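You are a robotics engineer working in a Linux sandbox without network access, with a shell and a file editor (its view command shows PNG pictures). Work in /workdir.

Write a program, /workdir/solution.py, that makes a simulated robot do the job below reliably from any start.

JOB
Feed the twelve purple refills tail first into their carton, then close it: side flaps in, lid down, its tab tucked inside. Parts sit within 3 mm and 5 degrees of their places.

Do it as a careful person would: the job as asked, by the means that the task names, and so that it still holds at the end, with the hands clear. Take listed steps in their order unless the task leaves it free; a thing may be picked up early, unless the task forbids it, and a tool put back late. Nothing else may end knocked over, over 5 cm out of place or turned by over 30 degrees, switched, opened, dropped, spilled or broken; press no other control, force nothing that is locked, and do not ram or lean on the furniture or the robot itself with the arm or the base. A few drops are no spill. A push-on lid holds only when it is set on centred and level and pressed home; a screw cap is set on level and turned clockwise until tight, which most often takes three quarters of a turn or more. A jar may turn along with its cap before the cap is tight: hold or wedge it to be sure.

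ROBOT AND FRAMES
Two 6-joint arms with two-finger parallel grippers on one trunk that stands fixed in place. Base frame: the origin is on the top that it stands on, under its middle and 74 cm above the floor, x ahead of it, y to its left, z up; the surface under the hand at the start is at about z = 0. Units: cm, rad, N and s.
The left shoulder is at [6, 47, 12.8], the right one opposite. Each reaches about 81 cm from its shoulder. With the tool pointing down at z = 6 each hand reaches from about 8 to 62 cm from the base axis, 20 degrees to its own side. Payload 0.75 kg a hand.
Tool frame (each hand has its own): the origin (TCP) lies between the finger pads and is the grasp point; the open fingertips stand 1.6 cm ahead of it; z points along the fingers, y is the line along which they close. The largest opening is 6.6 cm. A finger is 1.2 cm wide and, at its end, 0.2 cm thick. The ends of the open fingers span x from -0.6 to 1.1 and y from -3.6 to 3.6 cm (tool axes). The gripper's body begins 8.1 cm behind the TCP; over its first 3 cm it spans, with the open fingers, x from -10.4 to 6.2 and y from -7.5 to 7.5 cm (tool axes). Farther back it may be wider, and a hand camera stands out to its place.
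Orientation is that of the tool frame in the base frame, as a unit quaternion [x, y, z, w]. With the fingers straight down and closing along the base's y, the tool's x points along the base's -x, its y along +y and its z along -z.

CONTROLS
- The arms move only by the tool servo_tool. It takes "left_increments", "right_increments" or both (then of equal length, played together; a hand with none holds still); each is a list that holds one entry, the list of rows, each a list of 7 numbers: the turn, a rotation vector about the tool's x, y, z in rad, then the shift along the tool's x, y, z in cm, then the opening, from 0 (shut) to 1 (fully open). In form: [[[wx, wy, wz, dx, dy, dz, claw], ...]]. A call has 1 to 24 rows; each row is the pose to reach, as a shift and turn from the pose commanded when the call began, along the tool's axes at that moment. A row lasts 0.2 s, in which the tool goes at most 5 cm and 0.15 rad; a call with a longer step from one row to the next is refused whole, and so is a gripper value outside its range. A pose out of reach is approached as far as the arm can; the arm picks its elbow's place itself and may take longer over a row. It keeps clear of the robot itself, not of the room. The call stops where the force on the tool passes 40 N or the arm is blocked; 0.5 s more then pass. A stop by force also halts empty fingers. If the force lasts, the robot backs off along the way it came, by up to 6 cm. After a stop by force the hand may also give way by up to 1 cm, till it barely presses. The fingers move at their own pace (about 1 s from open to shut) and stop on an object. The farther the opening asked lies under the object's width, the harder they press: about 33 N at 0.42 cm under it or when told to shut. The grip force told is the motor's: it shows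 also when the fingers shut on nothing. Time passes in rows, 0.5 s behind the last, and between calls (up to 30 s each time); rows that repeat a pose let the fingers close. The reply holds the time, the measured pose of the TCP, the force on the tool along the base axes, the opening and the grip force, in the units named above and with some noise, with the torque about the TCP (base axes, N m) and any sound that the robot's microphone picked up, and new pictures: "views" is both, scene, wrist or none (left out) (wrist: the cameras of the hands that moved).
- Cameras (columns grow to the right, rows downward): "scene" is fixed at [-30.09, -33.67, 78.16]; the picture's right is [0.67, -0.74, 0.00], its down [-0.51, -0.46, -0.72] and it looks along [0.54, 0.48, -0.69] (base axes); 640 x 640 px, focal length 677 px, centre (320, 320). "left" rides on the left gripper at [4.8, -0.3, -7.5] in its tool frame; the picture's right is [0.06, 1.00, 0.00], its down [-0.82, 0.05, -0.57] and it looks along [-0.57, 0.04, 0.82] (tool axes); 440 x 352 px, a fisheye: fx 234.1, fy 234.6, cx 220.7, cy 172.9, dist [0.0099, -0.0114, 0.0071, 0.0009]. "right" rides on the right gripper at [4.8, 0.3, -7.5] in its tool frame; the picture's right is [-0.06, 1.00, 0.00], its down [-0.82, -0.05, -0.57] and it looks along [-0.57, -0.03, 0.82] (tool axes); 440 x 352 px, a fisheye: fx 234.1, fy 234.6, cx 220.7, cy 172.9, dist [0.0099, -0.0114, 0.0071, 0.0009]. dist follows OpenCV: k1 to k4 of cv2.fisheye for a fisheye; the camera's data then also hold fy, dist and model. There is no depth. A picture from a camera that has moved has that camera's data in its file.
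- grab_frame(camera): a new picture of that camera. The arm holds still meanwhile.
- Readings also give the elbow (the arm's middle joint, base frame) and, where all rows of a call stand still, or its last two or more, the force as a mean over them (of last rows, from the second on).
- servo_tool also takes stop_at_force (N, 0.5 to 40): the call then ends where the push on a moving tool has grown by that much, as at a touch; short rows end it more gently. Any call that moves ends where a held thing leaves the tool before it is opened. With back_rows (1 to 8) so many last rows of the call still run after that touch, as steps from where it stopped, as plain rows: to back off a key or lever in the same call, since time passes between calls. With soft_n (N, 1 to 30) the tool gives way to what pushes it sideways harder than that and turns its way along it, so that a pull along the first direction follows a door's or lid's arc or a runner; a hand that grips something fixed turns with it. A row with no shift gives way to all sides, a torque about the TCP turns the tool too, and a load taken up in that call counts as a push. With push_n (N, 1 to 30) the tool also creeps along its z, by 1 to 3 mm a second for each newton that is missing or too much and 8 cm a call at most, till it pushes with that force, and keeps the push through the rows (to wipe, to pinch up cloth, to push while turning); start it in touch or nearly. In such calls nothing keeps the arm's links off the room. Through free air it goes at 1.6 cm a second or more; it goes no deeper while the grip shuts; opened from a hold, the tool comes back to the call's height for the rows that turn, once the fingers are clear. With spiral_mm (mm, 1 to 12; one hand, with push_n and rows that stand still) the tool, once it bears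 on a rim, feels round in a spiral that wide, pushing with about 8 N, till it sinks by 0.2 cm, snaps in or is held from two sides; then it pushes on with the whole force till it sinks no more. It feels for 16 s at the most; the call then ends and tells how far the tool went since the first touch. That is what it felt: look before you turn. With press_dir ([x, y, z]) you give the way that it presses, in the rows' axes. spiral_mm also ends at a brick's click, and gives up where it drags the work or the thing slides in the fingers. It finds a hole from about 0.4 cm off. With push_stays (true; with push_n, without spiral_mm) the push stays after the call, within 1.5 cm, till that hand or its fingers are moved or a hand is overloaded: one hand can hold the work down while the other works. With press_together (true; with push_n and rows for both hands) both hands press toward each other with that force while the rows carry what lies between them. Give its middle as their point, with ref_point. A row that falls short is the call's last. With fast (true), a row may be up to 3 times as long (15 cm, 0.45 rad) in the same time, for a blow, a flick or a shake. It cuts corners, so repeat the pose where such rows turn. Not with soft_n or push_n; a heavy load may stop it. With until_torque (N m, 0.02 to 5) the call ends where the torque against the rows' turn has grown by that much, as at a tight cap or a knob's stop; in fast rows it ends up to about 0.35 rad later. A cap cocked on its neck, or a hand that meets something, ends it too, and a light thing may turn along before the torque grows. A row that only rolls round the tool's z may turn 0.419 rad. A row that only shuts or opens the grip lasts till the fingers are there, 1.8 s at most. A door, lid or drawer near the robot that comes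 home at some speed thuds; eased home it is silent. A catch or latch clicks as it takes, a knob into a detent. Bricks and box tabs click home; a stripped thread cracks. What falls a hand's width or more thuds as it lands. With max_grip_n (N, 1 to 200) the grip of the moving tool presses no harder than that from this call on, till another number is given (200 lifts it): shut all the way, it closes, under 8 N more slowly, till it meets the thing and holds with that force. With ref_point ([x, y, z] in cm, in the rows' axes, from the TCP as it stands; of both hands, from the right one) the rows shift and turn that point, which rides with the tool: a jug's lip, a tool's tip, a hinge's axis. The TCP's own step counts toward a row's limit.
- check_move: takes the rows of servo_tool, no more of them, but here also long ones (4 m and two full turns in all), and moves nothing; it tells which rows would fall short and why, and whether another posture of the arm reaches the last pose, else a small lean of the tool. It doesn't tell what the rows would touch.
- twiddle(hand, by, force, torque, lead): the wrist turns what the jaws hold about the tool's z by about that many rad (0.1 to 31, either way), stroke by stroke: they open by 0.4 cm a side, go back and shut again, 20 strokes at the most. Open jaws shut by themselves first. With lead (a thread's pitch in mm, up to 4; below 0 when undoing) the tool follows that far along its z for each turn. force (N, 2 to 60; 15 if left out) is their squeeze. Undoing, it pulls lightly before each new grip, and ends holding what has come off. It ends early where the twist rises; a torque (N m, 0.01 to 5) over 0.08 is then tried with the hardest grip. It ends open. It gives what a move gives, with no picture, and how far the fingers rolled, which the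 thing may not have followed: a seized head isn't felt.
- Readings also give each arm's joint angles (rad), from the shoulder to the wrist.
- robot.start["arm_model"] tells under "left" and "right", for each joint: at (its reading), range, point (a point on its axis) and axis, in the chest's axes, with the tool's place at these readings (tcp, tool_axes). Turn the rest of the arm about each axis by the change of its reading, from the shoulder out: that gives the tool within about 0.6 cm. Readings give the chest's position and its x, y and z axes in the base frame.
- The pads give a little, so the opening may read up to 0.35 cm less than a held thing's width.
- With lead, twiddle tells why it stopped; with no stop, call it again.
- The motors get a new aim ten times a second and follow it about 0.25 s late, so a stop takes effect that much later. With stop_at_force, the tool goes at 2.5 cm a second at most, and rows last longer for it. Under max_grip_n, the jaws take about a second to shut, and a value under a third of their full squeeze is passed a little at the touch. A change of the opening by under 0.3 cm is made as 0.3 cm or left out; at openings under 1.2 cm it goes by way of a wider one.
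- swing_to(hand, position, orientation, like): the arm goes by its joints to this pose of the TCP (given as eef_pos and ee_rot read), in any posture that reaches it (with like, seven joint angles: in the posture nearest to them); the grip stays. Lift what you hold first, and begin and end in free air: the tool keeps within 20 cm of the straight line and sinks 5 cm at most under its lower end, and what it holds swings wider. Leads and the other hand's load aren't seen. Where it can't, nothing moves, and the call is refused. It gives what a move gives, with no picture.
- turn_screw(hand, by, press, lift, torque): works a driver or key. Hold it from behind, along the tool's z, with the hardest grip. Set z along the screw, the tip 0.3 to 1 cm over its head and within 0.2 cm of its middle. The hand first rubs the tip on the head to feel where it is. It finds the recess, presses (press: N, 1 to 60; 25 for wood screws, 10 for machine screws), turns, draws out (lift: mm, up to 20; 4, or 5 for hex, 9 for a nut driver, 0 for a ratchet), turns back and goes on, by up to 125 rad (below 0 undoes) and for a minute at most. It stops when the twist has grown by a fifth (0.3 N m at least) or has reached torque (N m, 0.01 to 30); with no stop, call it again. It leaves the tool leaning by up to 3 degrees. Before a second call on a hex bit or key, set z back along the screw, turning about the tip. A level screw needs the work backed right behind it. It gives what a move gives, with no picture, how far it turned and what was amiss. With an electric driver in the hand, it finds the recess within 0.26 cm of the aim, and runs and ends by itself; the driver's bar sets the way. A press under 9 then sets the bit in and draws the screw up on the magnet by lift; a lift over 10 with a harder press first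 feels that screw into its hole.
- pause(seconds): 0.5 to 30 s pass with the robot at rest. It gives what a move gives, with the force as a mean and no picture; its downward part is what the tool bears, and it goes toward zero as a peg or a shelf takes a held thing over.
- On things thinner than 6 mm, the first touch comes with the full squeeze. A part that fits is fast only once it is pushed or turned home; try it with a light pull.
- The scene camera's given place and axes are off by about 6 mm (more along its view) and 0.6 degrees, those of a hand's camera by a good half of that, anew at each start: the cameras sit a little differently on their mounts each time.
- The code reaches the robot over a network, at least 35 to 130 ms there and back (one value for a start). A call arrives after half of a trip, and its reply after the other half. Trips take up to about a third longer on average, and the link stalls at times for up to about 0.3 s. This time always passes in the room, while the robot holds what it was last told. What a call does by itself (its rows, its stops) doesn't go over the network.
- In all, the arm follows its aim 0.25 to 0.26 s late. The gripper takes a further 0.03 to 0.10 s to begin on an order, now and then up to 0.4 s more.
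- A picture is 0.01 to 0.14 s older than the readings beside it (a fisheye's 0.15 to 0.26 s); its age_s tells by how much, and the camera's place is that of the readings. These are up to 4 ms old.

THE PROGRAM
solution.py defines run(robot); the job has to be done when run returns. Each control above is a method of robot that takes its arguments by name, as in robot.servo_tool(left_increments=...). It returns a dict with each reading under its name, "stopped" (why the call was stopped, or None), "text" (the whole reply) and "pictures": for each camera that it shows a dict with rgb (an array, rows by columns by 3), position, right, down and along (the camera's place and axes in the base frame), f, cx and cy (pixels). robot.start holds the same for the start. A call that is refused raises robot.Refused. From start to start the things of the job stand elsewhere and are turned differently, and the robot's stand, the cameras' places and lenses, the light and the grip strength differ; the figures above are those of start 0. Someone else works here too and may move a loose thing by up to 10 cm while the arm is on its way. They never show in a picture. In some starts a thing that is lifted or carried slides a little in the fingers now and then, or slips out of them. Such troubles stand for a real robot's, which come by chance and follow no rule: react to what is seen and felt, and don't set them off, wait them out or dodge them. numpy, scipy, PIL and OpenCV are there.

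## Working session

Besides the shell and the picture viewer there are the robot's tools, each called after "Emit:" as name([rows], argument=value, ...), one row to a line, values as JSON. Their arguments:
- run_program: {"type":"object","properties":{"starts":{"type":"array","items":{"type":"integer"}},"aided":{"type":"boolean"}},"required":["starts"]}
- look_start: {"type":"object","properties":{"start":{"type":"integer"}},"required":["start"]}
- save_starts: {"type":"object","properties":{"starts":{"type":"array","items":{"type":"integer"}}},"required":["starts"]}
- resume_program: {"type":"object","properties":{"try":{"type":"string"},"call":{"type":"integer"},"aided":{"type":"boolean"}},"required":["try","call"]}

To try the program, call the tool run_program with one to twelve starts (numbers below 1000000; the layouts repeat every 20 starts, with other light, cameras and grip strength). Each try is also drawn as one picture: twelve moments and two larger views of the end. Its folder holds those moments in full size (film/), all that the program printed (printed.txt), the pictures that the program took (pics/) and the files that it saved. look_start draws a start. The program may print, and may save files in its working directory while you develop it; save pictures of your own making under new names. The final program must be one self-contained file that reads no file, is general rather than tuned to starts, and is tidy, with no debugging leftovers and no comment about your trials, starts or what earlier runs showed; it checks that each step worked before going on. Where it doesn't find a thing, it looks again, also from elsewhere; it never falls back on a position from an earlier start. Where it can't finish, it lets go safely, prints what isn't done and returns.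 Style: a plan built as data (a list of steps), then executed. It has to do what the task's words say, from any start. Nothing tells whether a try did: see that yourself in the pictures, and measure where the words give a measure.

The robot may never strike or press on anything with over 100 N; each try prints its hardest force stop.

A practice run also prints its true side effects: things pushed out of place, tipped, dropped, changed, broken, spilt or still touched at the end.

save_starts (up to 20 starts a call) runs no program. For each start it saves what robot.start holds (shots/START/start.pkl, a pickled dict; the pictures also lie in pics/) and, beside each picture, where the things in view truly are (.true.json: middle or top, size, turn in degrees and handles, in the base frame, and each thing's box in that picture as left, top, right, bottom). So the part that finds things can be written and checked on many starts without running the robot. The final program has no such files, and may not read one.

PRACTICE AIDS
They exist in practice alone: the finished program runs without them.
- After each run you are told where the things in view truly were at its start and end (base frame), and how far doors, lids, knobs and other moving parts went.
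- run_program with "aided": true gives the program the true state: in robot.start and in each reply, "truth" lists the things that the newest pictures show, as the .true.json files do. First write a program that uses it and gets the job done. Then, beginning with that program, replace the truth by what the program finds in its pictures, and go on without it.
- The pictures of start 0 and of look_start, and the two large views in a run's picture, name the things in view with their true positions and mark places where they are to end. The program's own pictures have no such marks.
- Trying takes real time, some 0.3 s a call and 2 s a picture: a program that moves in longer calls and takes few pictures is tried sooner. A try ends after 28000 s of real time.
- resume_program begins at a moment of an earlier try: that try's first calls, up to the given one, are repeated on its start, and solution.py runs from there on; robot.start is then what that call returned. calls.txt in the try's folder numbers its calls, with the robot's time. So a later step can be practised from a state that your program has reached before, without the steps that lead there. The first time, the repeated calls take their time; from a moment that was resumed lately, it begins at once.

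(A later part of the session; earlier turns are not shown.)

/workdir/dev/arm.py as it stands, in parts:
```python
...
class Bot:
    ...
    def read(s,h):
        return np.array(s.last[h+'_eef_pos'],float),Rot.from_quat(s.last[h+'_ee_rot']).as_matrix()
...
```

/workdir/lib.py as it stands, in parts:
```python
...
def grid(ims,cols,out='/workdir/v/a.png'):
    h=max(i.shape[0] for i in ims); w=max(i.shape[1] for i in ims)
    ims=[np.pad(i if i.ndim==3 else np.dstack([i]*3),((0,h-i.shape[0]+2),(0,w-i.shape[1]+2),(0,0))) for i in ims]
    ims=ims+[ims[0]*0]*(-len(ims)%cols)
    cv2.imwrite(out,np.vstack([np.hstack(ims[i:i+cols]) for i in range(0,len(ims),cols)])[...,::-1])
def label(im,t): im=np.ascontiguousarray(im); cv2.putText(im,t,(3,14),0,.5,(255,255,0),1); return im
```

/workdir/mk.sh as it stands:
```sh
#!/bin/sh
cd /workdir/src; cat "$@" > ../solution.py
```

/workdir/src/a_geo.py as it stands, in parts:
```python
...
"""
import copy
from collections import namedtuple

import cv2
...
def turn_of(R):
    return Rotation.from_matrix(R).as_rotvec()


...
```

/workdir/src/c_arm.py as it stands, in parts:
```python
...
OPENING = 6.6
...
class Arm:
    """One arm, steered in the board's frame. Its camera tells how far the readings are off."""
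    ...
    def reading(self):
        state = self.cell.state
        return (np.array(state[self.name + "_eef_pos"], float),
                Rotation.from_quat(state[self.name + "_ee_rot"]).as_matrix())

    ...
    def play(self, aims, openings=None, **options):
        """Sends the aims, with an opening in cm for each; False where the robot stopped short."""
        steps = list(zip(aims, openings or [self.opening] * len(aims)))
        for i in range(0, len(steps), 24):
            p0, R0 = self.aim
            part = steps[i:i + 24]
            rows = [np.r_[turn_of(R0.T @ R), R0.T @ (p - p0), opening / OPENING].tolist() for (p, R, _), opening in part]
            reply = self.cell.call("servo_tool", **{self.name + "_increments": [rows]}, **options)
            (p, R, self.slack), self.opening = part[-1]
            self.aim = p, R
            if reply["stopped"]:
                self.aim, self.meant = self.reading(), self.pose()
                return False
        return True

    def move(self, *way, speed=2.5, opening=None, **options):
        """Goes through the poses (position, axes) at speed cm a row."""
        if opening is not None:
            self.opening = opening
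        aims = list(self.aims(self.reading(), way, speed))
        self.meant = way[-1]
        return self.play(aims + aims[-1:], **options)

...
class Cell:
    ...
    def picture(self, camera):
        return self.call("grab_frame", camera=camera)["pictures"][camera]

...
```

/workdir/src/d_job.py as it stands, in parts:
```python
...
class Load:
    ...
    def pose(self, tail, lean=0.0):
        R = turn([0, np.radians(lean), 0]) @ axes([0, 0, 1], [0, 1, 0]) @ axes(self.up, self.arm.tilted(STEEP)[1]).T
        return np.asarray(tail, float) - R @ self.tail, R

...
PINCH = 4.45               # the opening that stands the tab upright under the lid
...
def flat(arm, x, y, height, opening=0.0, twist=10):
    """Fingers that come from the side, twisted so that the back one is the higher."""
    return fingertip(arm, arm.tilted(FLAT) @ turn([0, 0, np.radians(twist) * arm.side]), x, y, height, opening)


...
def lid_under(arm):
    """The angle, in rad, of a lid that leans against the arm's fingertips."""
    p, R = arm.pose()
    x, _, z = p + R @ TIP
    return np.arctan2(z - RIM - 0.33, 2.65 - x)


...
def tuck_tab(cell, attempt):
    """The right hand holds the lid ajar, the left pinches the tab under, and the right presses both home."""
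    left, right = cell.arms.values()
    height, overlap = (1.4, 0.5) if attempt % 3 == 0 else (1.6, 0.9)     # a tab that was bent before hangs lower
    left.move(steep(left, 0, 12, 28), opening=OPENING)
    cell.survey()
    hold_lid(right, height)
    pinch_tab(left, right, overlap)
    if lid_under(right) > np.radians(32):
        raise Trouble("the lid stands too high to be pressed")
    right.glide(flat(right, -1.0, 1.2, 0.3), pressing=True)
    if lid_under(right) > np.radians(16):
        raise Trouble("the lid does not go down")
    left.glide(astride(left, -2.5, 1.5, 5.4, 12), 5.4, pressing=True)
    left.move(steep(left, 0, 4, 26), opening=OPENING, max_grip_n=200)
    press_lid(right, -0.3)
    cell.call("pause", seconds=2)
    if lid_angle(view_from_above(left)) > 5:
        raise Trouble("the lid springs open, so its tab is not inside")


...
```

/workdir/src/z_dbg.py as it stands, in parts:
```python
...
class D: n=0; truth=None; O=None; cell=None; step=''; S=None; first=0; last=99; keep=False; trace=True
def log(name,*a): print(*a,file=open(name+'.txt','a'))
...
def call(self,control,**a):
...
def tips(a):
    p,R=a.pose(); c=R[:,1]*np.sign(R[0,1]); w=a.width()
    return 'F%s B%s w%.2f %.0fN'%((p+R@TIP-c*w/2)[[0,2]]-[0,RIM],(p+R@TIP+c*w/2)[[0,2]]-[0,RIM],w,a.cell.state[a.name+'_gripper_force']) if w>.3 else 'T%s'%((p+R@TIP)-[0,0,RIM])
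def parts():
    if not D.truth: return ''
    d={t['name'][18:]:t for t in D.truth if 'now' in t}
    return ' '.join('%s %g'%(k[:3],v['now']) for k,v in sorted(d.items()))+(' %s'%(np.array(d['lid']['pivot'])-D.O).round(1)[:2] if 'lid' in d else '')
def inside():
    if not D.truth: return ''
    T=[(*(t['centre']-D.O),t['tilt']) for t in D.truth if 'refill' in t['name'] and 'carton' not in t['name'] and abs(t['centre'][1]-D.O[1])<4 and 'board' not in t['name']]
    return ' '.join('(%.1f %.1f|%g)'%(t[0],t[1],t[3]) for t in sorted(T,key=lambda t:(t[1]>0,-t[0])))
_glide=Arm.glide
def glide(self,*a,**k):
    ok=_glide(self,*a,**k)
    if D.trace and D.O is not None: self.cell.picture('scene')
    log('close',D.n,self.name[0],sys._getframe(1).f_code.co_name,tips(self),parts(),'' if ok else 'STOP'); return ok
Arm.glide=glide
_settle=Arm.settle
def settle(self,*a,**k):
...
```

```bash
cd /workdir; cat > t35.py <<'E'
from lib import *
r='runs/044_start633/pics/'
fs=sorted(glob.glob(r+'*.png'))[-4:]
print(fs)
ims=[]
for f in fs:
    im=cv2.imread(f)[...,::-1]
    im=im[200:400,300:500] if 'scene' in f else im[60:260,120:320]
    ims.append(label(cv2.resize(im,None,fx=2.5,fy=2.5,interpolation=cv2.INTER_CUBIC),f[-14:]))
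im=cv2.imread(sorted(glob.glob('runs/044_start633/film/*'))[-1])[...,::-1]; print(im.shape)
grid(ims,2)
E
python3 t35.py; sed -n '364,389p' runs/044_start633/calls.txt | tr '\n' ';'
```

```text
['runs/044_start633/pics/397_scene.png', 'runs/044_start633/pics/398_left.png', 'runs/044_start633/pics/401_left.png', 'runs/044_start633/pics/423_left.png']
(400, 640, 3)
364 458.3 s grab_frame;365 460.6 s servo_tool;366 464.8 s servo_tool;367 464.9 s grab_frame;368 466.5 s servo_tool;369 467.6 s servo_tool;370 468.6 s servo_tool;371 469.6 s servo_tool;372 470.5 s servo_tool;373 471.5 s servo_tool;374 472.4 s servo_tool;375 473.4 s servo_tool;376 474.4 s servo_tool;377 475.3 s servo_tool;378 476.3 s servo_tool;379 477.2 s servo_tool;380 478.2 s servo_tool;381 479.2 s servo_tool;382 480.1 s servo_tool;383 481.1 s servo_tool;384 482.1 s servo_tool;385 483.6 s servo_tool;386 485.0 s servo_tool;387 486.2 s servo_tool;388 486.2 s grab_frame;389 488.0 s servo_tool;
```

View /workdir/v/a.png

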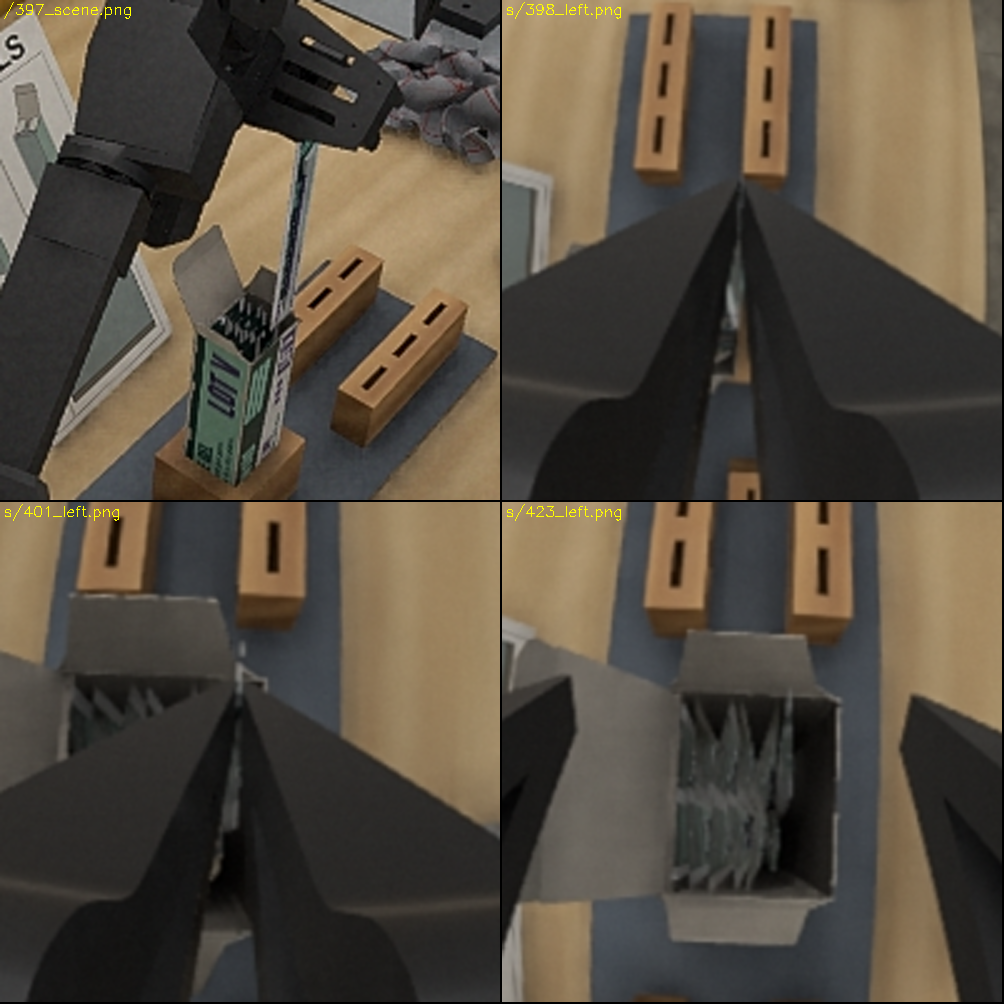

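```bash
cd /workdir; python3 - <<'E'
s=open('src/c_arm.py').read()
old=s[s.index("        steps = list(zip(aims, openings"):s.index("    def move(self, *way")]
new='''        steps = list(zip(aims, openings or [self.opening] * len(aims)))
        while steps:
            p0, R0 = self.aim
            part = steps[:24]
            rows = [np.r_[turn_of(R0.T @ R), R0.T @ (p - p0), opening / OPENING].tolist() for (p, R, _), opening in part]
            stopped = self.cell.call("servo_tool", **{self.name + "_increments": [rows]}, **options)["stopped"]
            (p, R, self.slack), self.opening = part[-1]
            self.aim = self.reading() if stopped else (p, R)
            slipped = re.search(r"row (\\d+).*held thing left", stopped or "")
            if stopped and not (slipped and self.load is None):    # card that slides on a finger does no harm
                self.meant = self.pose()
                return False
            steps = steps[int(slipped[1]) - 1 if slipped else 24:]
        return True

'''
s=s.replace(old,new)
open('src/c_arm.py','w').write(s)
s=open('src/a_geo.py').read()
s=s.replace("import copy\n","import copy\nimport re\n")
open('src/a_geo.py','w').write(s)
s=open('src/d_job.py').read()
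s=s.replace('''    right.glide(flat(right, -1.0, 1.2, 0.3), pressing=True)
    if lid_under(right) > np.radians(16):
''','''    right.glide(flat(right, -1.0, 1.2, 0.3), pressing=True)
    if lid_under(right) > np.radians(14):
        left.grip(PINCH + 0.32)
    if lid_under(right) > np.radians(16):
''')
open('src/d_job.py','w').write(s)
s=open('src/z_dbg.py').read()
s=s.replace("T=[(*(t['centre']-D.O),t['tilt'])","T=[(*(t['centre']-D.O),t['tilt'])")
s=s.replace("""'(%.1f %.1f|%g)'%(t[0],t[1],t[3]) for""","""'(%.1f %.1f|%g%s)'%(t[0],t[1],t[3],' HIGH%.1f'%t[2] if t[2]>10.7 else '') for""")
s=s.replace("""_settle=Arm.settle""","""_grip=Arm.grip
def grip(self,*a,**k):
    ok=_grip(self,*a,**k)
    if 'tuck' in D.step and sys._getframe(1).f_code.co_name=='tuck_tab':
        if D.trace and D.O is not None: self.cell.picture('scene')
        log('close',D.n,self.name[0],'loosen',tips(self),parts())
    return ok
Arm.grip=grip
_settle=Arm.settle""")
open('src/z_dbg.py','w').write(s)
E
grep -n "stopped in row" runs/043_start896/extra.txt | cut -c1-200; ./mk.sh a_geo.py b_board.py c_arm.py d_job.py z_dbg.py; python3 -c "import solution"
```

```text
7:506 tuck in the tab ['stopped in row 2 (left hand): the held thing left the tool; the commanded pose is now the measured one']
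8:507 tuck in the tab ['stopped in row 2 (left hand): the held thing left the tool; the commanded pose is now the measured one']
9:590 tuck in the tab ['stopped in row 5 (left hand): the held thing left the tool; the commanded pose is now the measured one']
```

```bash
cd /workdir; sed -i 's/steps = steps\[int(slipped\[1\]) - 1 if slipped else 24:\]/steps = steps[max(1, int(slipped[1]) - 1) if slipped else 24:]/' src/c_arm.py; ./mk.sh a_geo.py b_board.py c_arm.py d_job.py z_dbg.py; python3 -c "import solution"
```

```text
(no output)
```

Emit:
run_program(starts=[1021,1142,1263,1384,1505,1626,1747,1868,1989,2110,2231,2352], aided=true)

```text
start 1021: the program ran to its end; ended at 688 s after 575 calls; force stops 0; side effects: none; picture: runs/045_start1021/film.png
truly, at the start (base frame, cm): purple ink refill middle [14.8, 14.0, 10.3], turned 180.0 degrees; purple ink refill middle [22.8, 14.0, 10.3], turned 180.0 degrees; purple ink refill middle [14.8, 18.5, 10.3], turned 180.0 degrees; purple ink refill middle [22.8, 18.5, 10.3], turned 180.0 degrees; purple ink refill middle [14.8, 23.0, 10.3], turned 180.0 degrees; purple ink refill middle [22.8, 23.0, 10.3], turned 180.0 degrees; purple ink refill middle [14.8, -13.0, 10.3], turned 180.0 degrees; purple ink refill middle [22.8, -13.0, 10.3], turned 180.0 degrees; purple ink refill middle [14.8, -17.5, 10.3], turned 180.0 degrees; purple ink refill middle [22.8, -17.5, 10.3], turned 180.0 degrees; purple ink refill middle [14.8, -22.0, 10.3], turned 180.0 degrees; purple ink refill middle [22.8, -22.0, 10.3], turned 180.0 degrees; purple ink carton tuck tab middle [23.4, 0.5, 24.1], turned to 12.0 degrees (shut 100.0, open 0.0); purple ink carton lid middle [22.0, 0.5, 21.7], turned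 to 122.0 degrees (shut 0.0, open 150.0); purple ink carton left flap middle [19.0, 3.6, 21.1], turned to 112.0 degrees (shut 0.0, open 140.0); purple ink carton right flap middle [19.0, -2.7, 21.0], turned to 118.0 degrees (shut 0.0, open 140.0)
truly, at the end (base frame, cm): purple ink carton right flap middle [18.9, -1.1, 20.2], turned to 2.2 degrees (shut 0.0, open 140.0); purple ink carton left flap middle [18.9, 2.2, 20.2], turned to 2.2 degrees (shut 0.0, open 140.0); purple ink carton lid middle [18.9, 0.6, 20.5], turned to 5.1 degrees (shut 0.0, open 150.0); purple ink carton tuck tab middle [16.6, 0.6, 20.0], turned to 86.7 degrees (shut 100.0, open 0.0); purple ink refill carton middle [18.7, 0.6, 10.7], turned -90.0 degrees; refill packing board middle [18.8, 0.5, 3.5], turned -90.0 degrees; refill carton leaflet middle [42.3, -3.3, 13.3], turned -80.0 degrees; practice cloth middle [31.0, -53.8, 1.5], its own corners [[22.3, -47.1, 2.0], [20.2, -60.6, 0.2], [38.8, -59.4, 1.2], [40.8, -49.1, 0.1]], 31% lying open
truly, parts that move: purple ink carton tuck tab turns from 100 (shut) to 0 (open) degrees: 12 at the start, 12 to 100 on the way, 86.7 at the end; purple ink carton lid turns from 0 (shut) to 150 (open) degrees: 122 at the start, 0.1 to 126.7 on the way, 5.1 at the end; purple ink carton left flap turns from 0 (shut) to 140 (open) degrees: 112 at the start, 1.4 to 112.1 on the way, 2.2 at the end; purple ink carton right flap turns from 0 (shut) to 140 (open) degrees: 118 at the start, 1.4 to 118.1 on the way, 2.2 at the end
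tuck in the tab: the lid stands too high to be pressed
tuck in the tab: row 1 steps farther than a row can; nothing moved
Done: twelve refills are in the carton, and it is closed.
lid 5.1 rig 2.2 tuc 86.7 [2.  0.1]

start 1142: the program ran to its end; ended at 646 s after 521 calls; force stops 0; side effects: none; picture: runs/045_start1142/film.png
truly, at the start (base frame, cm): purple ink refill middle [14.8, 14.0, 10.3], turned -180.0 degrees; purple ink refill middle [22.8, 14.0, 10.3], turned -180.0 degrees; purple ink refill middle [14.8, 18.5, 10.3], turned -180.0 degrees; purple ink refill middle [22.8, 18.5, 10.3], turned -180.0 degrees; purple ink refill middle [14.8, 23.0, 10.3], turned -180.0 degrees; purple ink refill middle [22.8, 23.0, 10.3], turned -180.0 degrees; purple ink refill middle [14.8, -13.0, 10.3], turned -180.0 degrees; purple ink refill middle [22.8, -13.0, 10.3], turned -180.0 degrees; purple ink refill middle [14.8, -17.5, 10.3], turned -180.0 degrees; purple ink refill middle [22.8, -17.5, 10.3], turned -180.0 degrees; purple ink refill middle [14.8, -22.0, 10.3], turned -180.0 degrees; purple ink refill middle [22.8, -22.0, 10.3], turned -180.0 degrees; purple ink carton tuck tab middle [23.4, 0.5, 24.1], turned to 12.0 degrees (shut 100.0, open 0.0); purple ink carton left flap middle [18.9, 3.6, 21.1], turned to 112.0 degrees (shut 0.0, open 140.0); purple ink carton lid middle [22.0, 0.5, 21.7], turned to 122.0 degrees (shut 0.0, open 150.0); purple ink carton right flap middle [19.0, -2.7, 21.0], turned to 118.0 degrees (shut 0.0, open 140.0)
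truly, at the end (base frame, cm): purple ink carton right flap middle [18.9, -1.1, 20.2], turned to 1.4 degrees (shut 0.0, open 140.0); purple ink carton lid middle [18.8, 0.6, 20.3], turned to 0.0 degrees (shut 0.0, open 150.0); purple ink carton tuck tab middle [16.6, 0.6, 19.7], turned to 83.0 degrees (shut 100.0, open 0.0); purple ink refill carton middle [18.7, 0.6, 10.7], turned -90.0 degrees; refill carton leaflet middle [45.5, 10.9, 13.3], turned -95.0 degrees; refill packing board middle [18.8, 0.5, 3.5], turned -90.0 degrees; practice cloth middle [31.0, -53.8, 1.5], its own corners [[22.3, -47.1, 2.0], [20.3, -60.6, 0.2], [38.8, -59.4, 1.2], [40.8, -49.1, 0.1]], 31% lying open
truly, parts that move: purple ink carton tuck tab turns from 100 (shut) to 0 (open) degrees: 12 at the start, 12 to 97.5 on the way, 83 at the end; purple ink carton left flap turns from 0 (shut) to 140 (open) degrees: 112 at the start, 1.4 to 112.1 on the way, 3.7 at the end; purple ink carton lid turns from 0 (shut) to 150 (open) degrees: 122 at the start, -0 to 124.1 on the way, 0 at the end; purple ink carton right flap turns from 0 (shut) to 140 (open) degrees: 118 at the start, 1.4 to 118 on the way, 1.4 at the end
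Done: twelve refills are in the carton, and it is closed.
lid 0 rig 1.4 tuc 83 [2.  0.1]

start 1263: the program ran to its end; ended at 699 s after 571 calls; force stops 0; side effects: none; picture: runs/045_start1263/film.png
truly, at the start (base frame, cm): purple ink refill middle [14.8, 14.0, 10.3], turned -180.0 degrees; purple ink refill middle [22.8, 14.0, 10.3], turned -180.0 degrees; purple ink refill middle [14.8, 18.5, 10.3], turned -180.0 degrees; purple ink refill middle [22.8, 18.5, 10.3], turned -180.0 degrees; purple ink refill middle [14.8, 23.0, 10.3], turned -180.0 degrees; purple ink refill middle [22.8, 23.0, 10.3], turned -180.0 degrees; purple ink refill middle [14.8, -13.0, 10.3], turned -180.0 degrees; purple ink refill middle [22.8, -13.0, 10.3], turned -180.0 degrees; purple ink refill middle [14.8, -17.5, 10.3], turned -180.0 degrees; purple ink refill middle [22.8, -17.5, 10.3], turned -180.0 degrees; purple ink refill middle [14.8, -22.0, 10.3], turned -180.0 degrees; purple ink refill middle [22.8, -22.0, 10.3], turned -180.0 degrees; purple ink carton tuck tab middle [23.4, 0.5, 24.1], turned to 12.0 degrees (shut 100.0, open 0.0); purple ink carton lid middle [22.0, 0.5, 21.7], turned to 122.0 degrees (shut 0.0, open 150.0); purple ink carton left flap middle [18.9, 3.6, 21.1], turned to 112.0 degrees (shut 0.0, open 140.0); purple ink carton right flap middle [19.0, -2.7, 21.0], turned to 118.0 degrees (shut 0.0, open 140.0)
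truly, at the end (base frame, cm): purple ink carton left flap middle [18.9, 2.2, 20.2], turned to 1.4 degrees (shut 0.0, open 140.0); purple ink carton right flap middle [18.9, -1.1, 20.2], turned to 1.4 degrees (shut 0.0, open 140.0); purple ink carton lid middle [18.9, 0.6, 20.3], turned to 0.0 degrees (shut 0.0, open 150.0); purple ink carton tuck tab middle [16.6, 0.6, 19.7], turned to 83.0 degrees (shut 100.0, open 0.0); purple ink refill carton middle [18.8, 0.6, 10.7], turned -90.0 degrees; refill packing board middle [18.8, 0.5, 3.5], turned -90.0 degrees; refill carton leaflet middle [45.6, -6.7, 13.3], turned -87.0 degrees; practice cloth middle [31.0, -53.8, 1.5], its own corners [[22.3, -47.1, 2.0], [20.3, -60.6, 0.2], [38.8, -59.4, 1.2], [40.8, -49.1, 0.1]], 31% lying open
truly, parts that move: purple ink carton tuck tab turns from 100 (shut) to 0 (open) degrees: 12 at the start, 11.8 to 100 on the way, 83 at the end; purple ink carton lid turns from 0 (shut) to 150 (open) degrees: 122 at the start, -0 to 124.7 on the way, 0 at the end; purple ink carton left flap turns from 0 (shut) to 140 (open) degrees: 112 at the start, 1.4 to 112.1 on the way, 1.4 at the end; purple ink carton right flap turns from 0 (shut) to 140 (open) degrees: 118 at the start, 0.5 to 118.1 on the way, 1.4 at the end
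tuck in the tab: the lid stands too high to be pressed
Done: twelve refills are in the carton, and it is closed.
lef 1.4 lid 0 rig 1.4 tuc 83 [2.  0.1]

start 1384: the program ran to its end; ended at 674 s after 547 calls; force stops 0; side effects: none; picture: runs/045_start1384/film.png
truly, at the start (base frame, cm): purple ink refill middle [14.8, 14.0, 10.3], turned -180.0 degrees; purple ink refill middle [22.8, 14.0, 10.3], turned -180.0 degrees; purple ink refill middle [14.8, 18.5, 10.3], turned -180.0 degrees; purple ink refill middle [22.8, 18.5, 10.3], turned -180.0 degrees; purple ink refill middle [14.8, 23.0, 10.3], turned -180.0 degrees; purple ink refill middle [22.8, 23.0, 10.3], turned -180.0 degrees; purple ink refill middle [14.8, -13.0, 10.3], turned -180.0 degrees; purple ink refill middle [22.8, -13.0, 10.3], turned -180.0 degrees; purple ink refill middle [14.8, -17.5, 10.3], turned -180.0 degrees; purple ink refill middle [22.8, -17.5, 10.3], turned -180.0 degrees; purple ink refill middle [14.8, -22.0, 10.3], turned -180.0 degrees; purple ink refill middle [22.8, -22.0, 10.3], turned -180.0 degrees; purple ink carton tuck tab middle [23.4, 0.5, 24.1], turned to 12.0 degrees (shut 100.0, open 0.0); purple ink carton lid middle [22.0, 0.5, 21.7], turned to 122.0 degrees (shut 0.0, open 150.0); purple ink carton right flap middle [19.0, -2.7, 21.0], turned to 118.0 degrees (shut 0.0, open 140.0); purple ink carton left flap middle [18.9, 3.6, 21.1], turned to 112.0 degrees (shut 0.0, open 140.0)
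truly, at the end (base frame, cm): purple ink carton right flap middle [18.9, -1.1, 20.2], turned to 1.4 degrees (shut 0.0, open 140.0); purple ink carton lid middle [18.8, 0.6, 20.3], turned to 0.0 degrees (shut 0.0, open 150.0); purple ink carton tuck tab middle [16.6, 0.6, 19.7], turned to 83.0 degrees (shut 100.0, open 0.0); purple ink refill carton middle [18.7, 0.6, 10.7], turned -90.0 degrees; refill packing board middle [18.8, 0.5, 3.5], turned -90.0 degrees; refill carton leaflet middle [44.8, 9.9, 13.3], turned -85.0 degrees; practice cloth middle [31.0, -53.8, 1.5], its own corners [[22.3, -47.1, 2.0], [20.3, -60.6, 0.2], [38.8, -59.4, 1.2], [40.8, -49.1, 0.1]], 31% lying open
truly, parts that move: purple ink carton tuck tab turns from 100 (shut) to 0 (open) degrees: 12 at the start, -0 to 100 on the way, 83 at the end; purple ink carton lid turns from 0 (shut) to 150 (open) degrees: 122 at the start, -0 to 124 on the way, 0 at the end; purple ink carton right flap turns from 0 (shut) to 140 (open) degrees: 118 at the start, 1.4 to 118.1 on the way, 1.4 at the end; purple ink carton left flap turns from 0 (shut) to 140 (open) degrees: 112 at the start, 1.4 to 112.1 on the way, 5.6 at the end
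tuck in the tab: the lid stands too high to be pressed
Done: twelve refills are in the carton, and it is closed.
lid 0 rig 1.4 tuc 83 [2.  0.1]

start 1505: the program ran to its end; ended at 715 s after 568 calls; force stops 0; side effects: none; picture: runs/045_start1505/film.png
truly, at the start (base frame, cm): purple ink refill middle [14.8, 14.0, 10.3], turned 180.0 degrees; purple ink refill middle [22.8, 14.0, 10.3], turned 180.0 degrees; purple ink refill middle [14.8, 18.5, 10.3], turned 180.0 degrees; purple ink refill middle [22.8, 18.5, 10.3], turned 180.0 degrees; purple ink refill middle [14.8, 23.0, 10.3], turned 180.0 degrees; purple ink refill middle [22.8, 23.0, 10.3], turned 180.0 degrees; purple ink refill middle [14.8, -13.0, 10.3], turned 180.0 degrees; purple ink refill middle [22.8, -13.0, 10.3], turned 180.0 degrees; purple ink refill middle [14.8, -17.5, 10.3], turned 180.0 degrees; purple ink refill middle [22.8, -17.5, 10.3], turned 180.0 degrees; purple ink refill middle [14.8, -22.0, 10.3], turned 180.0 degrees; purple ink refill middle [22.8, -22.0, 10.3], turned 180.0 degrees; purple ink carton tuck tab middle [23.4, 0.5, 24.1], turned to 12.0 degrees (shut 100.0, open 0.0); purple ink carton right flap middle [19.0, -2.7, 21.0], turned to 118.0 degrees (shut 0.0, open 140.0); purple ink carton lid middle [22.0, 0.5, 21.7], turned to 122.0 degrees (shut 0.0, open 150.0); purple ink carton left flap middle [19.0, 3.6, 21.1], turned to 112.0 degrees (shut 0.0, open 140.0)
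truly, at the end (base frame, cm): purple ink carton right flap middle [18.9, -1.1, 20.2], turned to 1.4 degrees (shut 0.0, open 140.0); purple ink carton lid middle [18.8, 0.6, 20.3], turned to 0.0 degrees (shut 0.0, open 150.0); purple ink carton tuck tab middle [16.6, 0.6, 19.7], turned to 83.0 degrees (shut 100.0, open 0.0); purple ink refill carton middle [18.7, 0.6, 10.7], turned -90.0 degrees; refill packing board middle [18.8, 0.5, 3.5], turned -90.0 degrees; refill carton leaflet middle [41.4, -0.8, 13.3], turned -94.0 degrees; practice cloth middle [31.0, -53.8, 1.5], its own corners [[22.3, -47.1, 2.0], [20.2, -60.6, 0.2], [38.8, -59.4, 1.2], [40.8, -49.1, 0.1]], 31% lying open
truly, parts that move: purple ink carton tuck tab turns from 100 (shut) to 0 (open) degrees: 12 at the start, 11.6 to 100.1 on the way, 83 at the end; purple ink carton right flap turns from 0 (shut) to 140 (open) degrees: 118 at the start, 1.4 to 118.1 on the way, 1.4 at the end; purple ink carton lid turns from 0 (shut) to 150 (open) degrees: 122 at the start, -0 to 126.4 on the way, 0 at the end; purple ink carton left flap turns from 0 (shut) to 140 (open) degrees: 112 at the start, 1.4 to 112.1 on the way, 1.4 at the end
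tuck in the tab: the lid stands too high to be pressed
Done: twelve refills are in the carton, and it is closed.
lid 0 rig 1.4 tuc 83 [2.  0.1]

start 1626: the program ran to its end; ended at 693 s after 577 calls; force stops 0; side effects: none; picture: runs/045_start1626/film.png
truly, at the start (base frame, cm): purple ink refill middle [14.8, 19.0, 10.3], turned 180.0 degrees; purple ink refill middle [22.8, 19.0, 10.3], turned 180.0 degrees; purple ink refill middle [14.8, 23.5, 10.3], turned 180.0 degrees; purple ink refill middle [22.8, 23.5, 10.3], turned 180.0 degrees; purple ink refill middle [14.8, 28.0, 10.3], turned 180.0 degrees; purple ink refill middle [22.8, 28.0, 10.3], turned 180.0 degrees; purple ink refill middle [14.8, -8.0, 10.3], turned 180.0 degrees; purple ink refill middle [22.8, -8.0, 10.3], turned 180.0 degrees; purple ink refill middle [14.8, -12.5, 10.3], turned 180.0 degrees; purple ink refill middle [22.8, -12.5, 10.3], turned 180.0 degrees; purple ink refill middle [14.8, -17.0, 10.3], turned 180.0 degrees; purple ink refill middle [22.8, -17.0, 10.3], turned 180.0 degrees; purple ink carton tuck tab middle [23.4, 5.5, 24.1], turned to 12.0 degrees (shut 100.0, open 0.0); purple ink carton right flap middle [19.0, 2.3, 21.0], turned to 118.0 degrees (shut 0.0, open 140.0); purple ink carton lid middle [22.0, 5.5, 21.7], turned to 122.0 degrees (shut 0.0, open 150.0); purple ink carton left flap middle [19.0, 8.6, 21.1], turned to 112.0 degrees (shut 0.0, open 140.0)
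truly, at the end (base frame, cm): purple ink carton left flap middle [18.9, 7.2, 20.2], turned to 1.4 degrees (shut 0.0, open 140.0); purple ink carton right flap middle [18.9, 3.9, 20.2], turned to 1.4 degrees (shut 0.0, open 140.0); purple ink carton lid middle [18.8, 5.6, 20.3], turned to 0.0 degrees (shut 0.0, open 150.0); purple ink carton tuck tab middle [16.6, 5.6, 19.7], turned to 83.0 degrees (shut 100.0, open 0.0); purple ink refill carton middle [18.7, 5.6, 10.7], turned -90.0 degrees; refill packing board middle [18.8, 5.5, 3.5], turned -90.0 degrees; refill carton leaflet middle [47.2, 0.7, 13.3], turned -91.0 degrees; practice cloth middle [31.0, -48.8, 1.5], its own corners [[22.3, -42.1, 2.0], [20.2, -55.6, 0.2], [38.8, -54.4, 1.2], [40.8, -44.1, 0.1]], 31% lying open
truly, parts that move: purple ink carton tuck tab turns from 100 (shut) to 0 (open) degrees: 12 at the start, 12 to 100 on the way, 83 at the end; purple ink carton right flap turns from 0 (shut) to 140 (open) degrees: 118 at the start, 1.4 to 118.1 on the way, 1.4 at the end; purple ink carton lid turns from 0 (shut) to 150 (open) degrees: 122 at the start, -0 to 124.7 on the way, 0 at the end; purple ink carton left flap turns from 0 (shut) to 140 (open) degrees: 112 at the start, 1.4 to 112.1 on the way, 1.4 at the end
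tuck in the tab: the tab does not fold
tuck in the tab: the lid stands too high to be pressed
Done: twelve refills are in the carton, and it is closed.
lid 0 rig 1.4 tuc 83 [2.  0.1]

start 1747: the program ran to its end; ended at 825 s after 673 calls; force stops 0; side effects: none; picture: runs/045_start1747/film.png
truly, at the start (base frame, cm): purple ink refill middle [14.8, 9.0, 10.3], turned 180.0 degrees; purple ink refill middle [22.8, 9.0, 10.3], turned 180.0 degrees; purple ink refill middle [14.8, 13.5, 10.3], turned 180.0 degrees; purple ink refill middle [22.8, 13.5, 10.3], turned 180.0 degrees; purple ink refill middle [14.8, 18.0, 10.3], turned 180.0 degrees; purple ink refill middle [22.8, 18.0, 10.3], turned 180.0 degrees; purple ink refill middle [14.8, -18.0, 10.3], turned 180.0 degrees; purple ink refill middle [22.8, -18.0, 10.3], turned 180.0 degrees; purple ink refill middle [14.8, -22.5, 10.3], turned 180.0 degrees; purple ink refill middle [22.8, -22.5, 10.3], turned 180.0 degrees; purple ink refill middle [14.8, -27.0, 10.3], turned 180.0 degrees; purple ink refill middle [22.8, -27.0, 10.3], turned 180.0 degrees; purple ink carton tuck tab middle [23.4, -4.5, 24.1], turned to 12.0 degrees (shut 100.0, open 0.0); purple ink carton right flap middle [19.0, -7.7, 21.0], turned to 118.0 degrees (shut 0.0, open 140.0); purple ink carton lid middle [22.0, -4.5, 21.7], turned to 122.0 degrees (shut 0.0, open 150.0); purple ink carton left flap middle [19.0, -1.4, 21.1], turned to 112.0 degrees (shut 0.0, open 140.0)
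truly, at the end (base frame, cm): purple ink refill middle [17.8, -5.4, 10.5], turned 177.0 degrees; purple ink refill middle [17.6, -2.8, 10.5], turned -154.0 degrees; purple ink refill middle [17.0, -2.8, 10.5], turned 0.0 degrees; purple ink refill middle [18.5, -2.8, 10.5], turned -165.0 degrees; purple ink refill middle [19.8, -2.9, 10.5], turned 9.0 degrees; purple ink carton left flap middle [18.9, -2.5, 20.3], turned to 6.1 degrees (shut 0.0, open 140.0); purple ink carton tuck tab middle [17.3, -4.1, 22.9], turned to 54.6 degrees (shut 100.0, open 0.0); purple ink carton lid middle [19.5, -4.1, 21.6], turned to 42.8 degrees (shut 0.0, open 150.0); purple ink carton right flap middle [18.9, -5.8, 20.4], turned to 10.7 degrees (shut 0.0, open 140.0); purple ink refill carton middle [18.7, -4.1, 10.7], turned -91.0 degrees; refill packing board middle [18.7, -4.1, 3.5], turned -90.0 degrees; refill carton leaflet middle [46.9, -1.4, 13.3], turned -94.0 degrees
truly, parts that move: purple ink carton tuck tab turns from 100 (shut) to 0 (open) degrees: 12 at the start, 12 to 91 on the way, 54.6 at the end; purple ink carton right flap turns from 0 (shut) to 140 (open) degrees: 118 at the start, 1.4 to 118.1 on the way, 10.7 at the end; purple ink carton lid turns from 0 (shut) to 150 (open) degrees: 122 at the start, -0 to 130.4 on the way, 42.8 at the end; purple ink carton left flap turns from 0 (shut) to 140 (open) degrees: 112 at the start, -0 to 117.9 on the way, 6.1 at the end
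feed refill 9: the refill's tail has caught at the mouth
tuck in the tab: the board has moved
tuck in the tab: the tab does not fold
tuck in the tab: the tab does not fold
tuck in the tab: the tab does not fold
tuck in the tab: the tab does not fold
tuck in the tab: the tab does not fold
Not done: tuck in the tab; clear the hands
lid 22.4 rig 5.2 tuc 91 [2.  0.3]

start 1868: the program ran to its end; ended at 654 s after 526 calls; force stops 0; side effects: none; picture: runs/045_start1868/film.png
truly, at the start (base frame, cm): purple ink refill middle [14.8, 14.0, 10.3], turned 180.0 degrees; purple ink refill middle [22.8, 14.0, 10.3], turned 180.0 degrees; purple ink refill middle [14.8, 18.5, 10.3], turned 180.0 degrees; purple ink refill middle [22.8, 18.5, 10.3], turned 180.0 degrees; purple ink refill middle [14.8, 23.0, 10.3], turned 180.0 degrees; purple ink refill middle [22.8, 23.0, 10.3], turned 180.0 degrees; purple ink refill middle [14.8, -13.0, 10.3], turned 180.0 degrees; purple ink refill middle [22.8, -13.0, 10.3], turned 180.0 degrees; purple ink refill middle [14.8, -17.5, 10.3], turned 180.0 degrees; purple ink refill middle [22.8, -17.5, 10.3], turned 180.0 degrees; purple ink refill middle [14.8, -22.0, 10.3], turned 180.0 degrees; purple ink refill middle [22.8, -22.0, 10.3], turned 180.0 degrees; purple ink carton tuck tab middle [23.4, 0.5, 24.1], turned to 12.0 degrees (shut 100.0, open 0.0); purple ink carton right flap middle [19.0, -2.7, 21.0], turned to 118.0 degrees (shut 0.0, open 140.0); purple ink carton left flap middle [19.0, 3.6, 21.1], turned to 112.0 degrees (shut 0.0, open 140.0); purple ink carton lid middle [22.0, 0.5, 21.7], turned to 122.0 degrees (shut 0.0, open 150.0)
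truly, at the end (base frame, cm): purple ink carton right flap middle [18.9, -1.1, 20.2], turned to 1.4 degrees (shut 0.0, open 140.0); purple ink carton lid middle [18.9, 0.6, 20.3], turned to 0.0 degrees (shut 0.0, open 150.0); purple ink carton tuck tab middle [16.6, 0.6, 19.7], turned to 83.0 degrees (shut 100.0, open 0.0); purple ink refill carton middle [18.8, 0.6, 10.7], turned -90.0 degrees; refill packing board middle [18.8, 0.5, 3.5], turned -90.0 degrees; refill carton leaflet middle [42.1, 4.3, 13.3], turned -83.0 degrees; practice cloth middle [31.0, -53.8, 1.5], its own corners [[22.3, -47.1, 2.0], [20.2, -60.6, 0.2], [38.8, -59.4, 1.2], [40.8, -49.1, 0.1]], 31% lying open
truly, parts that move: purple ink carton tuck tab turns from 100 (shut) to 0 (open) degrees: 12 at the start, -0 to 100 on the way, 83 at the end; purple ink carton right flap turns from 0 (shut) to 140 (open) degrees: 118 at the start, 1.4 to 118.1 on the way, 1.4 at the end; purple ink carton left flap turns from 0 (shut) to 140 (open) degrees: 112 at the start, 1.4 to 112.1 on the way, 3.5 at the end; purple ink carton lid turns from 0 (shut) to 150 (open) degrees: 122 at the start, -0 to 125.7 on the way, 0 at the end
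Done: twelve refills are in the carton, and it is closed.
lid 0 rig 1.4 tuc 83 [2.  0.1]

start 1989: the program ran to its end; ended at 673 s after 539 calls; force stops 0; side effects: none; picture: runs/045_start1989/film.png
truly, at the start (base frame, cm): purple ink refill middle [14.8, 14.0, 10.3], turned 180.0 degrees; purple ink refill middle [22.8, 14.0, 10.3], turned 180.0 degrees; purple ink refill middle [14.8, 18.5, 10.3], turned 180.0 degrees; purple ink refill middle [22.8, 18.5, 10.3], turned 180.0 degrees; purple ink refill middle [14.8, 23.0, 10.3], turned 180.0 degrees; purple ink refill middle [22.8, 23.0, 10.3], turned 180.0 degrees; purple ink refill middle [14.8, -13.0, 10.3], turned 180.0 degrees; purple ink refill middle [22.8, -13.0, 10.3], turned 180.0 degrees; purple ink refill middle [14.8, -17.5, 10.3], turned 180.0 degrees; purple ink refill middle [22.8, -17.5, 10.3], turned 180.0 degrees; purple ink refill middle [14.8, -22.0, 10.3], turned 180.0 degrees; purple ink refill middle [22.8, -22.0, 10.3], turned 180.0 degrees; purple ink carton tuck tab middle [23.4, 0.5, 24.1], turned to 12.0 degrees (shut 100.0, open 0.0); purple ink carton lid middle [22.0, 0.5, 21.7], turned to 122.0 degrees (shut 0.0, open 150.0); purple ink carton right flap middle [19.0, -2.7, 21.0], turned to 118.0 degrees (shut 0.0, open 140.0); purple ink carton left flap middle [19.0, 3.6, 21.1], turned to 112.0 degrees (shut 0.0, open 140.0)
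truly, at the end (base frame, cm): purple ink carton right flap middle [18.9, -1.1, 20.2], turned to 1.4 degrees (shut 0.0, open 140.0); purple ink carton lid middle [18.9, 0.5, 20.3], turned to 0.0 degrees (shut 0.0, open 150.0); purple ink carton tuck tab middle [16.7, 0.6, 19.7], turned to 86.7 degrees (shut 100.0, open 0.0); purple ink refill carton middle [18.8, 0.5, 10.7], turned -91.0 degrees; refill packing board middle [18.8, 0.5, 3.5], turned -90.0 degrees; refill carton leaflet middle [48.2, -6.7, 13.3], turned -87.0 degrees; practice cloth middle [31.0, -53.8, 1.5], its own corners [[22.3, -47.1, 2.0], [20.2, -60.6, 0.2], [38.8, -59.4, 1.2], [40.8, -49.1, 0.1]], 31% lying open
truly, parts that move: purple ink carton tuck tab turns from 100 (shut) to 0 (open) degrees: 12 at the start, 11.9 to 100.1 on the way, 86.7 at the end; purple ink carton lid turns from 0 (shut) to 150 (open) degrees: 122 at the start, -0 to 125.1 on the way, 0 at the end; purple ink carton right flap turns from 0 (shut) to 140 (open) degrees: 118 at the start, 1.3 to 118.1 on the way, 1.4 at the end; purple ink carton left flap turns from 0 (shut) to 140 (open) degrees: 112 at the start, 1.4 to 112.1 on the way, 4.2 at the end
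feed refill 10: the refill's tail has caught at the mouth
feed refill 10: the refill's tail has caught at the mouth
feed refill 10: the refill's tail has caught at the mouth
feed refill 10: the refill's tail has caught at the mouth
Done: twelve refills are in the carton, and it is closed.
lid 0 rig 1.4 tuc 86.7 [2.1 0. ]

start 2110: the program ran to its end; ended at 669 s after 533 calls; force stops 0; side effects: none; picture: runs/045_start2110/film.png
truly, at the start (base frame, cm): purple ink refill middle [14.8, 14.0, 10.3], turned 180.0 degrees; purple ink refill middle [22.8, 14.0, 10.3], turned 180.0 degrees; purple ink refill middle [14.8, 18.5, 10.3], turned 180.0 degrees; purple ink refill middle [22.8, 18.5, 10.3], turned 180.0 degrees; purple ink refill middle [14.8, 23.0, 10.3], turned 180.0 degrees; purple ink refill middle [22.8, 23.0, 10.3], turned 180.0 degrees; purple ink refill middle [14.8, -13.0, 10.3], turned 180.0 degrees; purple ink refill middle [22.8, -13.0, 10.3], turned 180.0 degrees; purple ink refill middle [14.8, -17.5, 10.3], turned 180.0 degrees; purple ink refill middle [22.8, -17.5, 10.3], turned 180.0 degrees; purple ink refill middle [14.8, -22.0, 10.3], turned 180.0 degrees; purple ink refill middle [22.8, -22.0, 10.3], turned 180.0 degrees; purple ink carton tuck tab middle [23.4, 0.5, 24.1], turned to 12.0 degrees (shut 100.0, open 0.0); purple ink carton lid middle [22.0, 0.5, 21.7], turned to 122.0 degrees (shut 0.0, open 150.0); purple ink carton right flap middle [19.0, -2.7, 21.0], turned to 118.0 degrees (shut 0.0, open 140.0); purple ink carton left flap middle [19.0, 3.6, 21.1], turned to 112.0 degrees (shut 0.0, open 140.0)
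truly, at the end (base frame, cm): purple ink carton right flap middle [19.0, -1.1, 20.2], turned to 1.4 degrees (shut 0.0, open 140.0); purple ink carton lid middle [18.9, 0.6, 20.3], turned to 0.0 degrees (shut 0.0, open 150.0); purple ink carton tuck tab middle [16.7, 0.6, 19.7], turned to 83.0 degrees (shut 100.0, open 0.0); purple ink refill carton middle [18.8, 0.6, 10.7], turned -90.0 degrees; refill packing board middle [18.8, 0.5, 3.5], turned -90.0 degrees; refill carton leaflet middle [44.8, -7.2, 13.3], turned -77.0 degrees; practice cloth middle [31.0, -53.8, 1.5], its own corners [[22.3, -47.1, 2.0], [20.2, -60.6, 0.2], [38.8, -59.4, 1.2], [40.8, -49.1, 0.1]], 31% lying open
truly, parts that move: purple ink carton tuck tab turns from 100 (shut) to 0 (open) degrees: 12 at the start, 12 to 100 on the way, 83 at the end; purple ink carton lid turns from 0 (shut) to 150 (open) degrees: 122 at the start, -0 to 123.2 on the way, 0 at the end; purple ink carton right flap turns from 0 (shut) to 140 (open) degrees: 118 at the start, 1.3 to 118.1 on the way, 1.4 at the end; purple ink carton left flap turns from 0 (shut) to 140 (open) degrees: 112 at the start, 1.4 to 112.1 on the way, 4 at the end
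Done: twelve refills are in the carton, and it is closed.
lid 0 rig 1.4 tuc 83 [2.1 0.1]

start 2231: the program ran to its end; ended at 690 s after 576 calls; force stops 0; side effects: none; picture: runs/045_start2231/film.png
truly, at the start (base frame, cm): purple ink refill middle [14.8, 14.0, 10.3], turned -180.0 degrees; purple ink refill middle [22.8, 14.0, 10.3], turned -180.0 degrees; purple ink refill middle [14.8, 18.5, 10.3], turned -180.0 degrees; purple ink refill middle [22.8, 18.5, 10.3], turned -180.0 degrees; purple ink refill middle [14.8, 23.0, 10.3], turned -180.0 degrees; purple ink refill middle [22.8, 23.0, 10.3], turned -180.0 degrees; purple ink refill middle [14.8, -13.0, 10.3], turned -180.0 degrees; purple ink refill middle [22.8, -13.0, 10.3], turned -180.0 degrees; purple ink refill middle [14.8, -17.5, 10.3], turned -180.0 degrees; purple ink refill middle [22.8, -17.5, 10.3], turned -180.0 degrees; purple ink refill middle [14.8, -22.0, 10.3], turned -180.0 degrees; purple ink refill middle [22.8, -22.0, 10.3], turned -180.0 degrees; purple ink carton tuck tab middle [23.4, 0.5, 24.1], turned to 12.0 degrees (shut 100.0, open 0.0); purple ink carton lid middle [22.0, 0.5, 21.7], turned to 122.0 degrees (shut 0.0, open 150.0); purple ink carton right flap middle [19.0, -2.7, 21.0], turned to 118.0 degrees (shut 0.0, open 140.0); purple ink carton left flap middle [18.9, 3.6, 21.1], turned to 112.0 degrees (shut 0.0, open 140.0)
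truly, at the end (base frame, cm): purple ink carton right flap middle [18.9, -1.1, 20.2], turned to 1.4 degrees (shut 0.0, open 140.0); purple ink carton lid middle [18.8, 0.6, 20.3], turned to 0.0 degrees (shut 0.0, open 150.0); purple ink carton tuck tab middle [16.6, 0.6, 19.7], turned to 83.1 degrees (shut 100.0, open 0.0); purple ink refill carton middle [18.7, 0.6, 10.7], turned -90.0 degrees; refill packing board middle [18.8, 0.5, 3.5], turned -90.0 degrees; refill carton leaflet middle [47.4, -2.5, 13.3], turned -83.0 degrees; practice cloth middle [31.0, -53.8, 1.5], its own corners [[22.3, -47.1, 2.0], [20.3, -60.6, 0.2], [38.8, -59.4, 1.2], [40.8, -49.1, 0.1]], 31% lying open
truly, parts that move: purple ink carton tuck tab turns from 100 (shut) to 0 (open) degrees: 12 at the start, 12 to 100 on the way, 83.1 at the end; purple ink carton lid turns from 0 (shut) to 150 (open) degrees: 122 at the start, -0 to 124.5 on the way, 0 at the end; purple ink carton right flap turns from 0 (shut) to 140 (open) degrees: 118 at the start, 1.4 to 118.1 on the way, 1.4 at the end; purple ink carton left flap turns from 0 (shut) to 140 (open) degrees: 112 at the start, 1.4 to 112.1 on the way, 4.5 at the end
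tuck in the tab: the lid does not go down
Done: twelve refills are in the carton, and it is closed.
lid 0 rig 1.4 tuc 83.1 [2.  0.1]

start 2352: the program ran to its end; ended at 679 s after 553 calls; force stops 0; side effects: none; picture: runs/045_start2352/film.png
truly, at the start (base frame, cm): purple ink refill middle [14.8, 9.0, 10.3], turned -180.0 degrees; purple ink refill middle [22.8, 9.0, 10.3], turned -180.0 degrees; purple ink refill middle [14.8, 13.5, 10.3], turned -180.0 degrees; purple ink refill middle [22.8, 13.5, 10.3], turned -180.0 degrees; purple ink refill middle [14.8, 18.0, 10.3], turned -180.0 degrees; purple ink refill middle [22.8, 18.0, 10.3], turned -180.0 degrees; purple ink refill middle [14.8, -18.0, 10.3], turned -180.0 degrees; purple ink refill middle [22.8, -18.0, 10.3], turned -180.0 degrees; purple ink refill middle [14.8, -22.5, 10.3], turned -180.0 degrees; purple ink refill middle [22.8, -22.5, 10.3], turned -180.0 degrees; purple ink refill middle [14.8, -27.0, 10.3], turned -180.0 degrees; purple ink refill middle [22.8, -27.0, 10.3], turned -180.0 degrees; purple ink carton tuck tab middle [23.4, -4.5, 24.1], turned to 12.0 degrees (shut 100.0, open 0.0); purple ink carton lid middle [22.1, -4.5, 21.7], turned to 122.0 degrees (shut 0.0, open 150.0); purple ink carton left flap middle [19.0, -1.4, 21.1], turned to 112.0 degrees (shut 0.0, open 140.0); purple ink carton right flap middle [19.0, -7.7, 21.0], turned to 118.0 degrees (shut 0.0, open 140.0)
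truly, at the end (base frame, cm): purple ink carton right flap middle [18.9, -6.1, 20.2], turned to 1.4 degrees (shut 0.0, open 140.0); purple ink carton lid middle [18.8, -4.5, 20.3], turned to 0.0 degrees (shut 0.0, open 150.0); purple ink carton tuck tab middle [16.6, -4.5, 19.7], turned to 83.8 degrees (shut 100.0, open 0.0); purple ink refill carton middle [18.7, -4.5, 10.7], turned -90.0 degrees; refill carton leaflet middle [42.3, -17.2, 13.3], turned -96.0 degrees; refill packing board middle [18.8, -4.5, 3.5], turned -90.0 degrees; practice cloth middle [31.0, -58.8, 1.5], its own corners [[22.3, -52.1, 2.0], [20.3, -65.6, 0.2], [38.8, -64.4, 1.2], [40.8, -54.1, 0.1]], 31% lying open
truly, parts that move: purple ink carton tuck tab turns from 100 (shut) to 0 (open) degrees: 12 at the start, 12 to 100 on the way, 83.8 at the end; purple ink carton lid turns from 0 (shut) to 150 (open) degrees: 122 at the start, -0 to 125.4 on the way, 0 at the end; purple ink carton left flap turns from 0 (shut) to 140 (open) degrees: 112 at the start, 1.4 to 112.1 on the way, 5.2 at the end; purple ink carton right flap turns from 0 (shut) to 140 (open) degrees: 118 at the start, 1.3 to 118.1 on the way, 1.4 at the end
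tuck in the tab: the lid springs open, so its tab is not inside
Done: twelve refills are in the carton, and it is closed.
lid 0 rig 1.4 tuc 83.8 [2. 0.]
```

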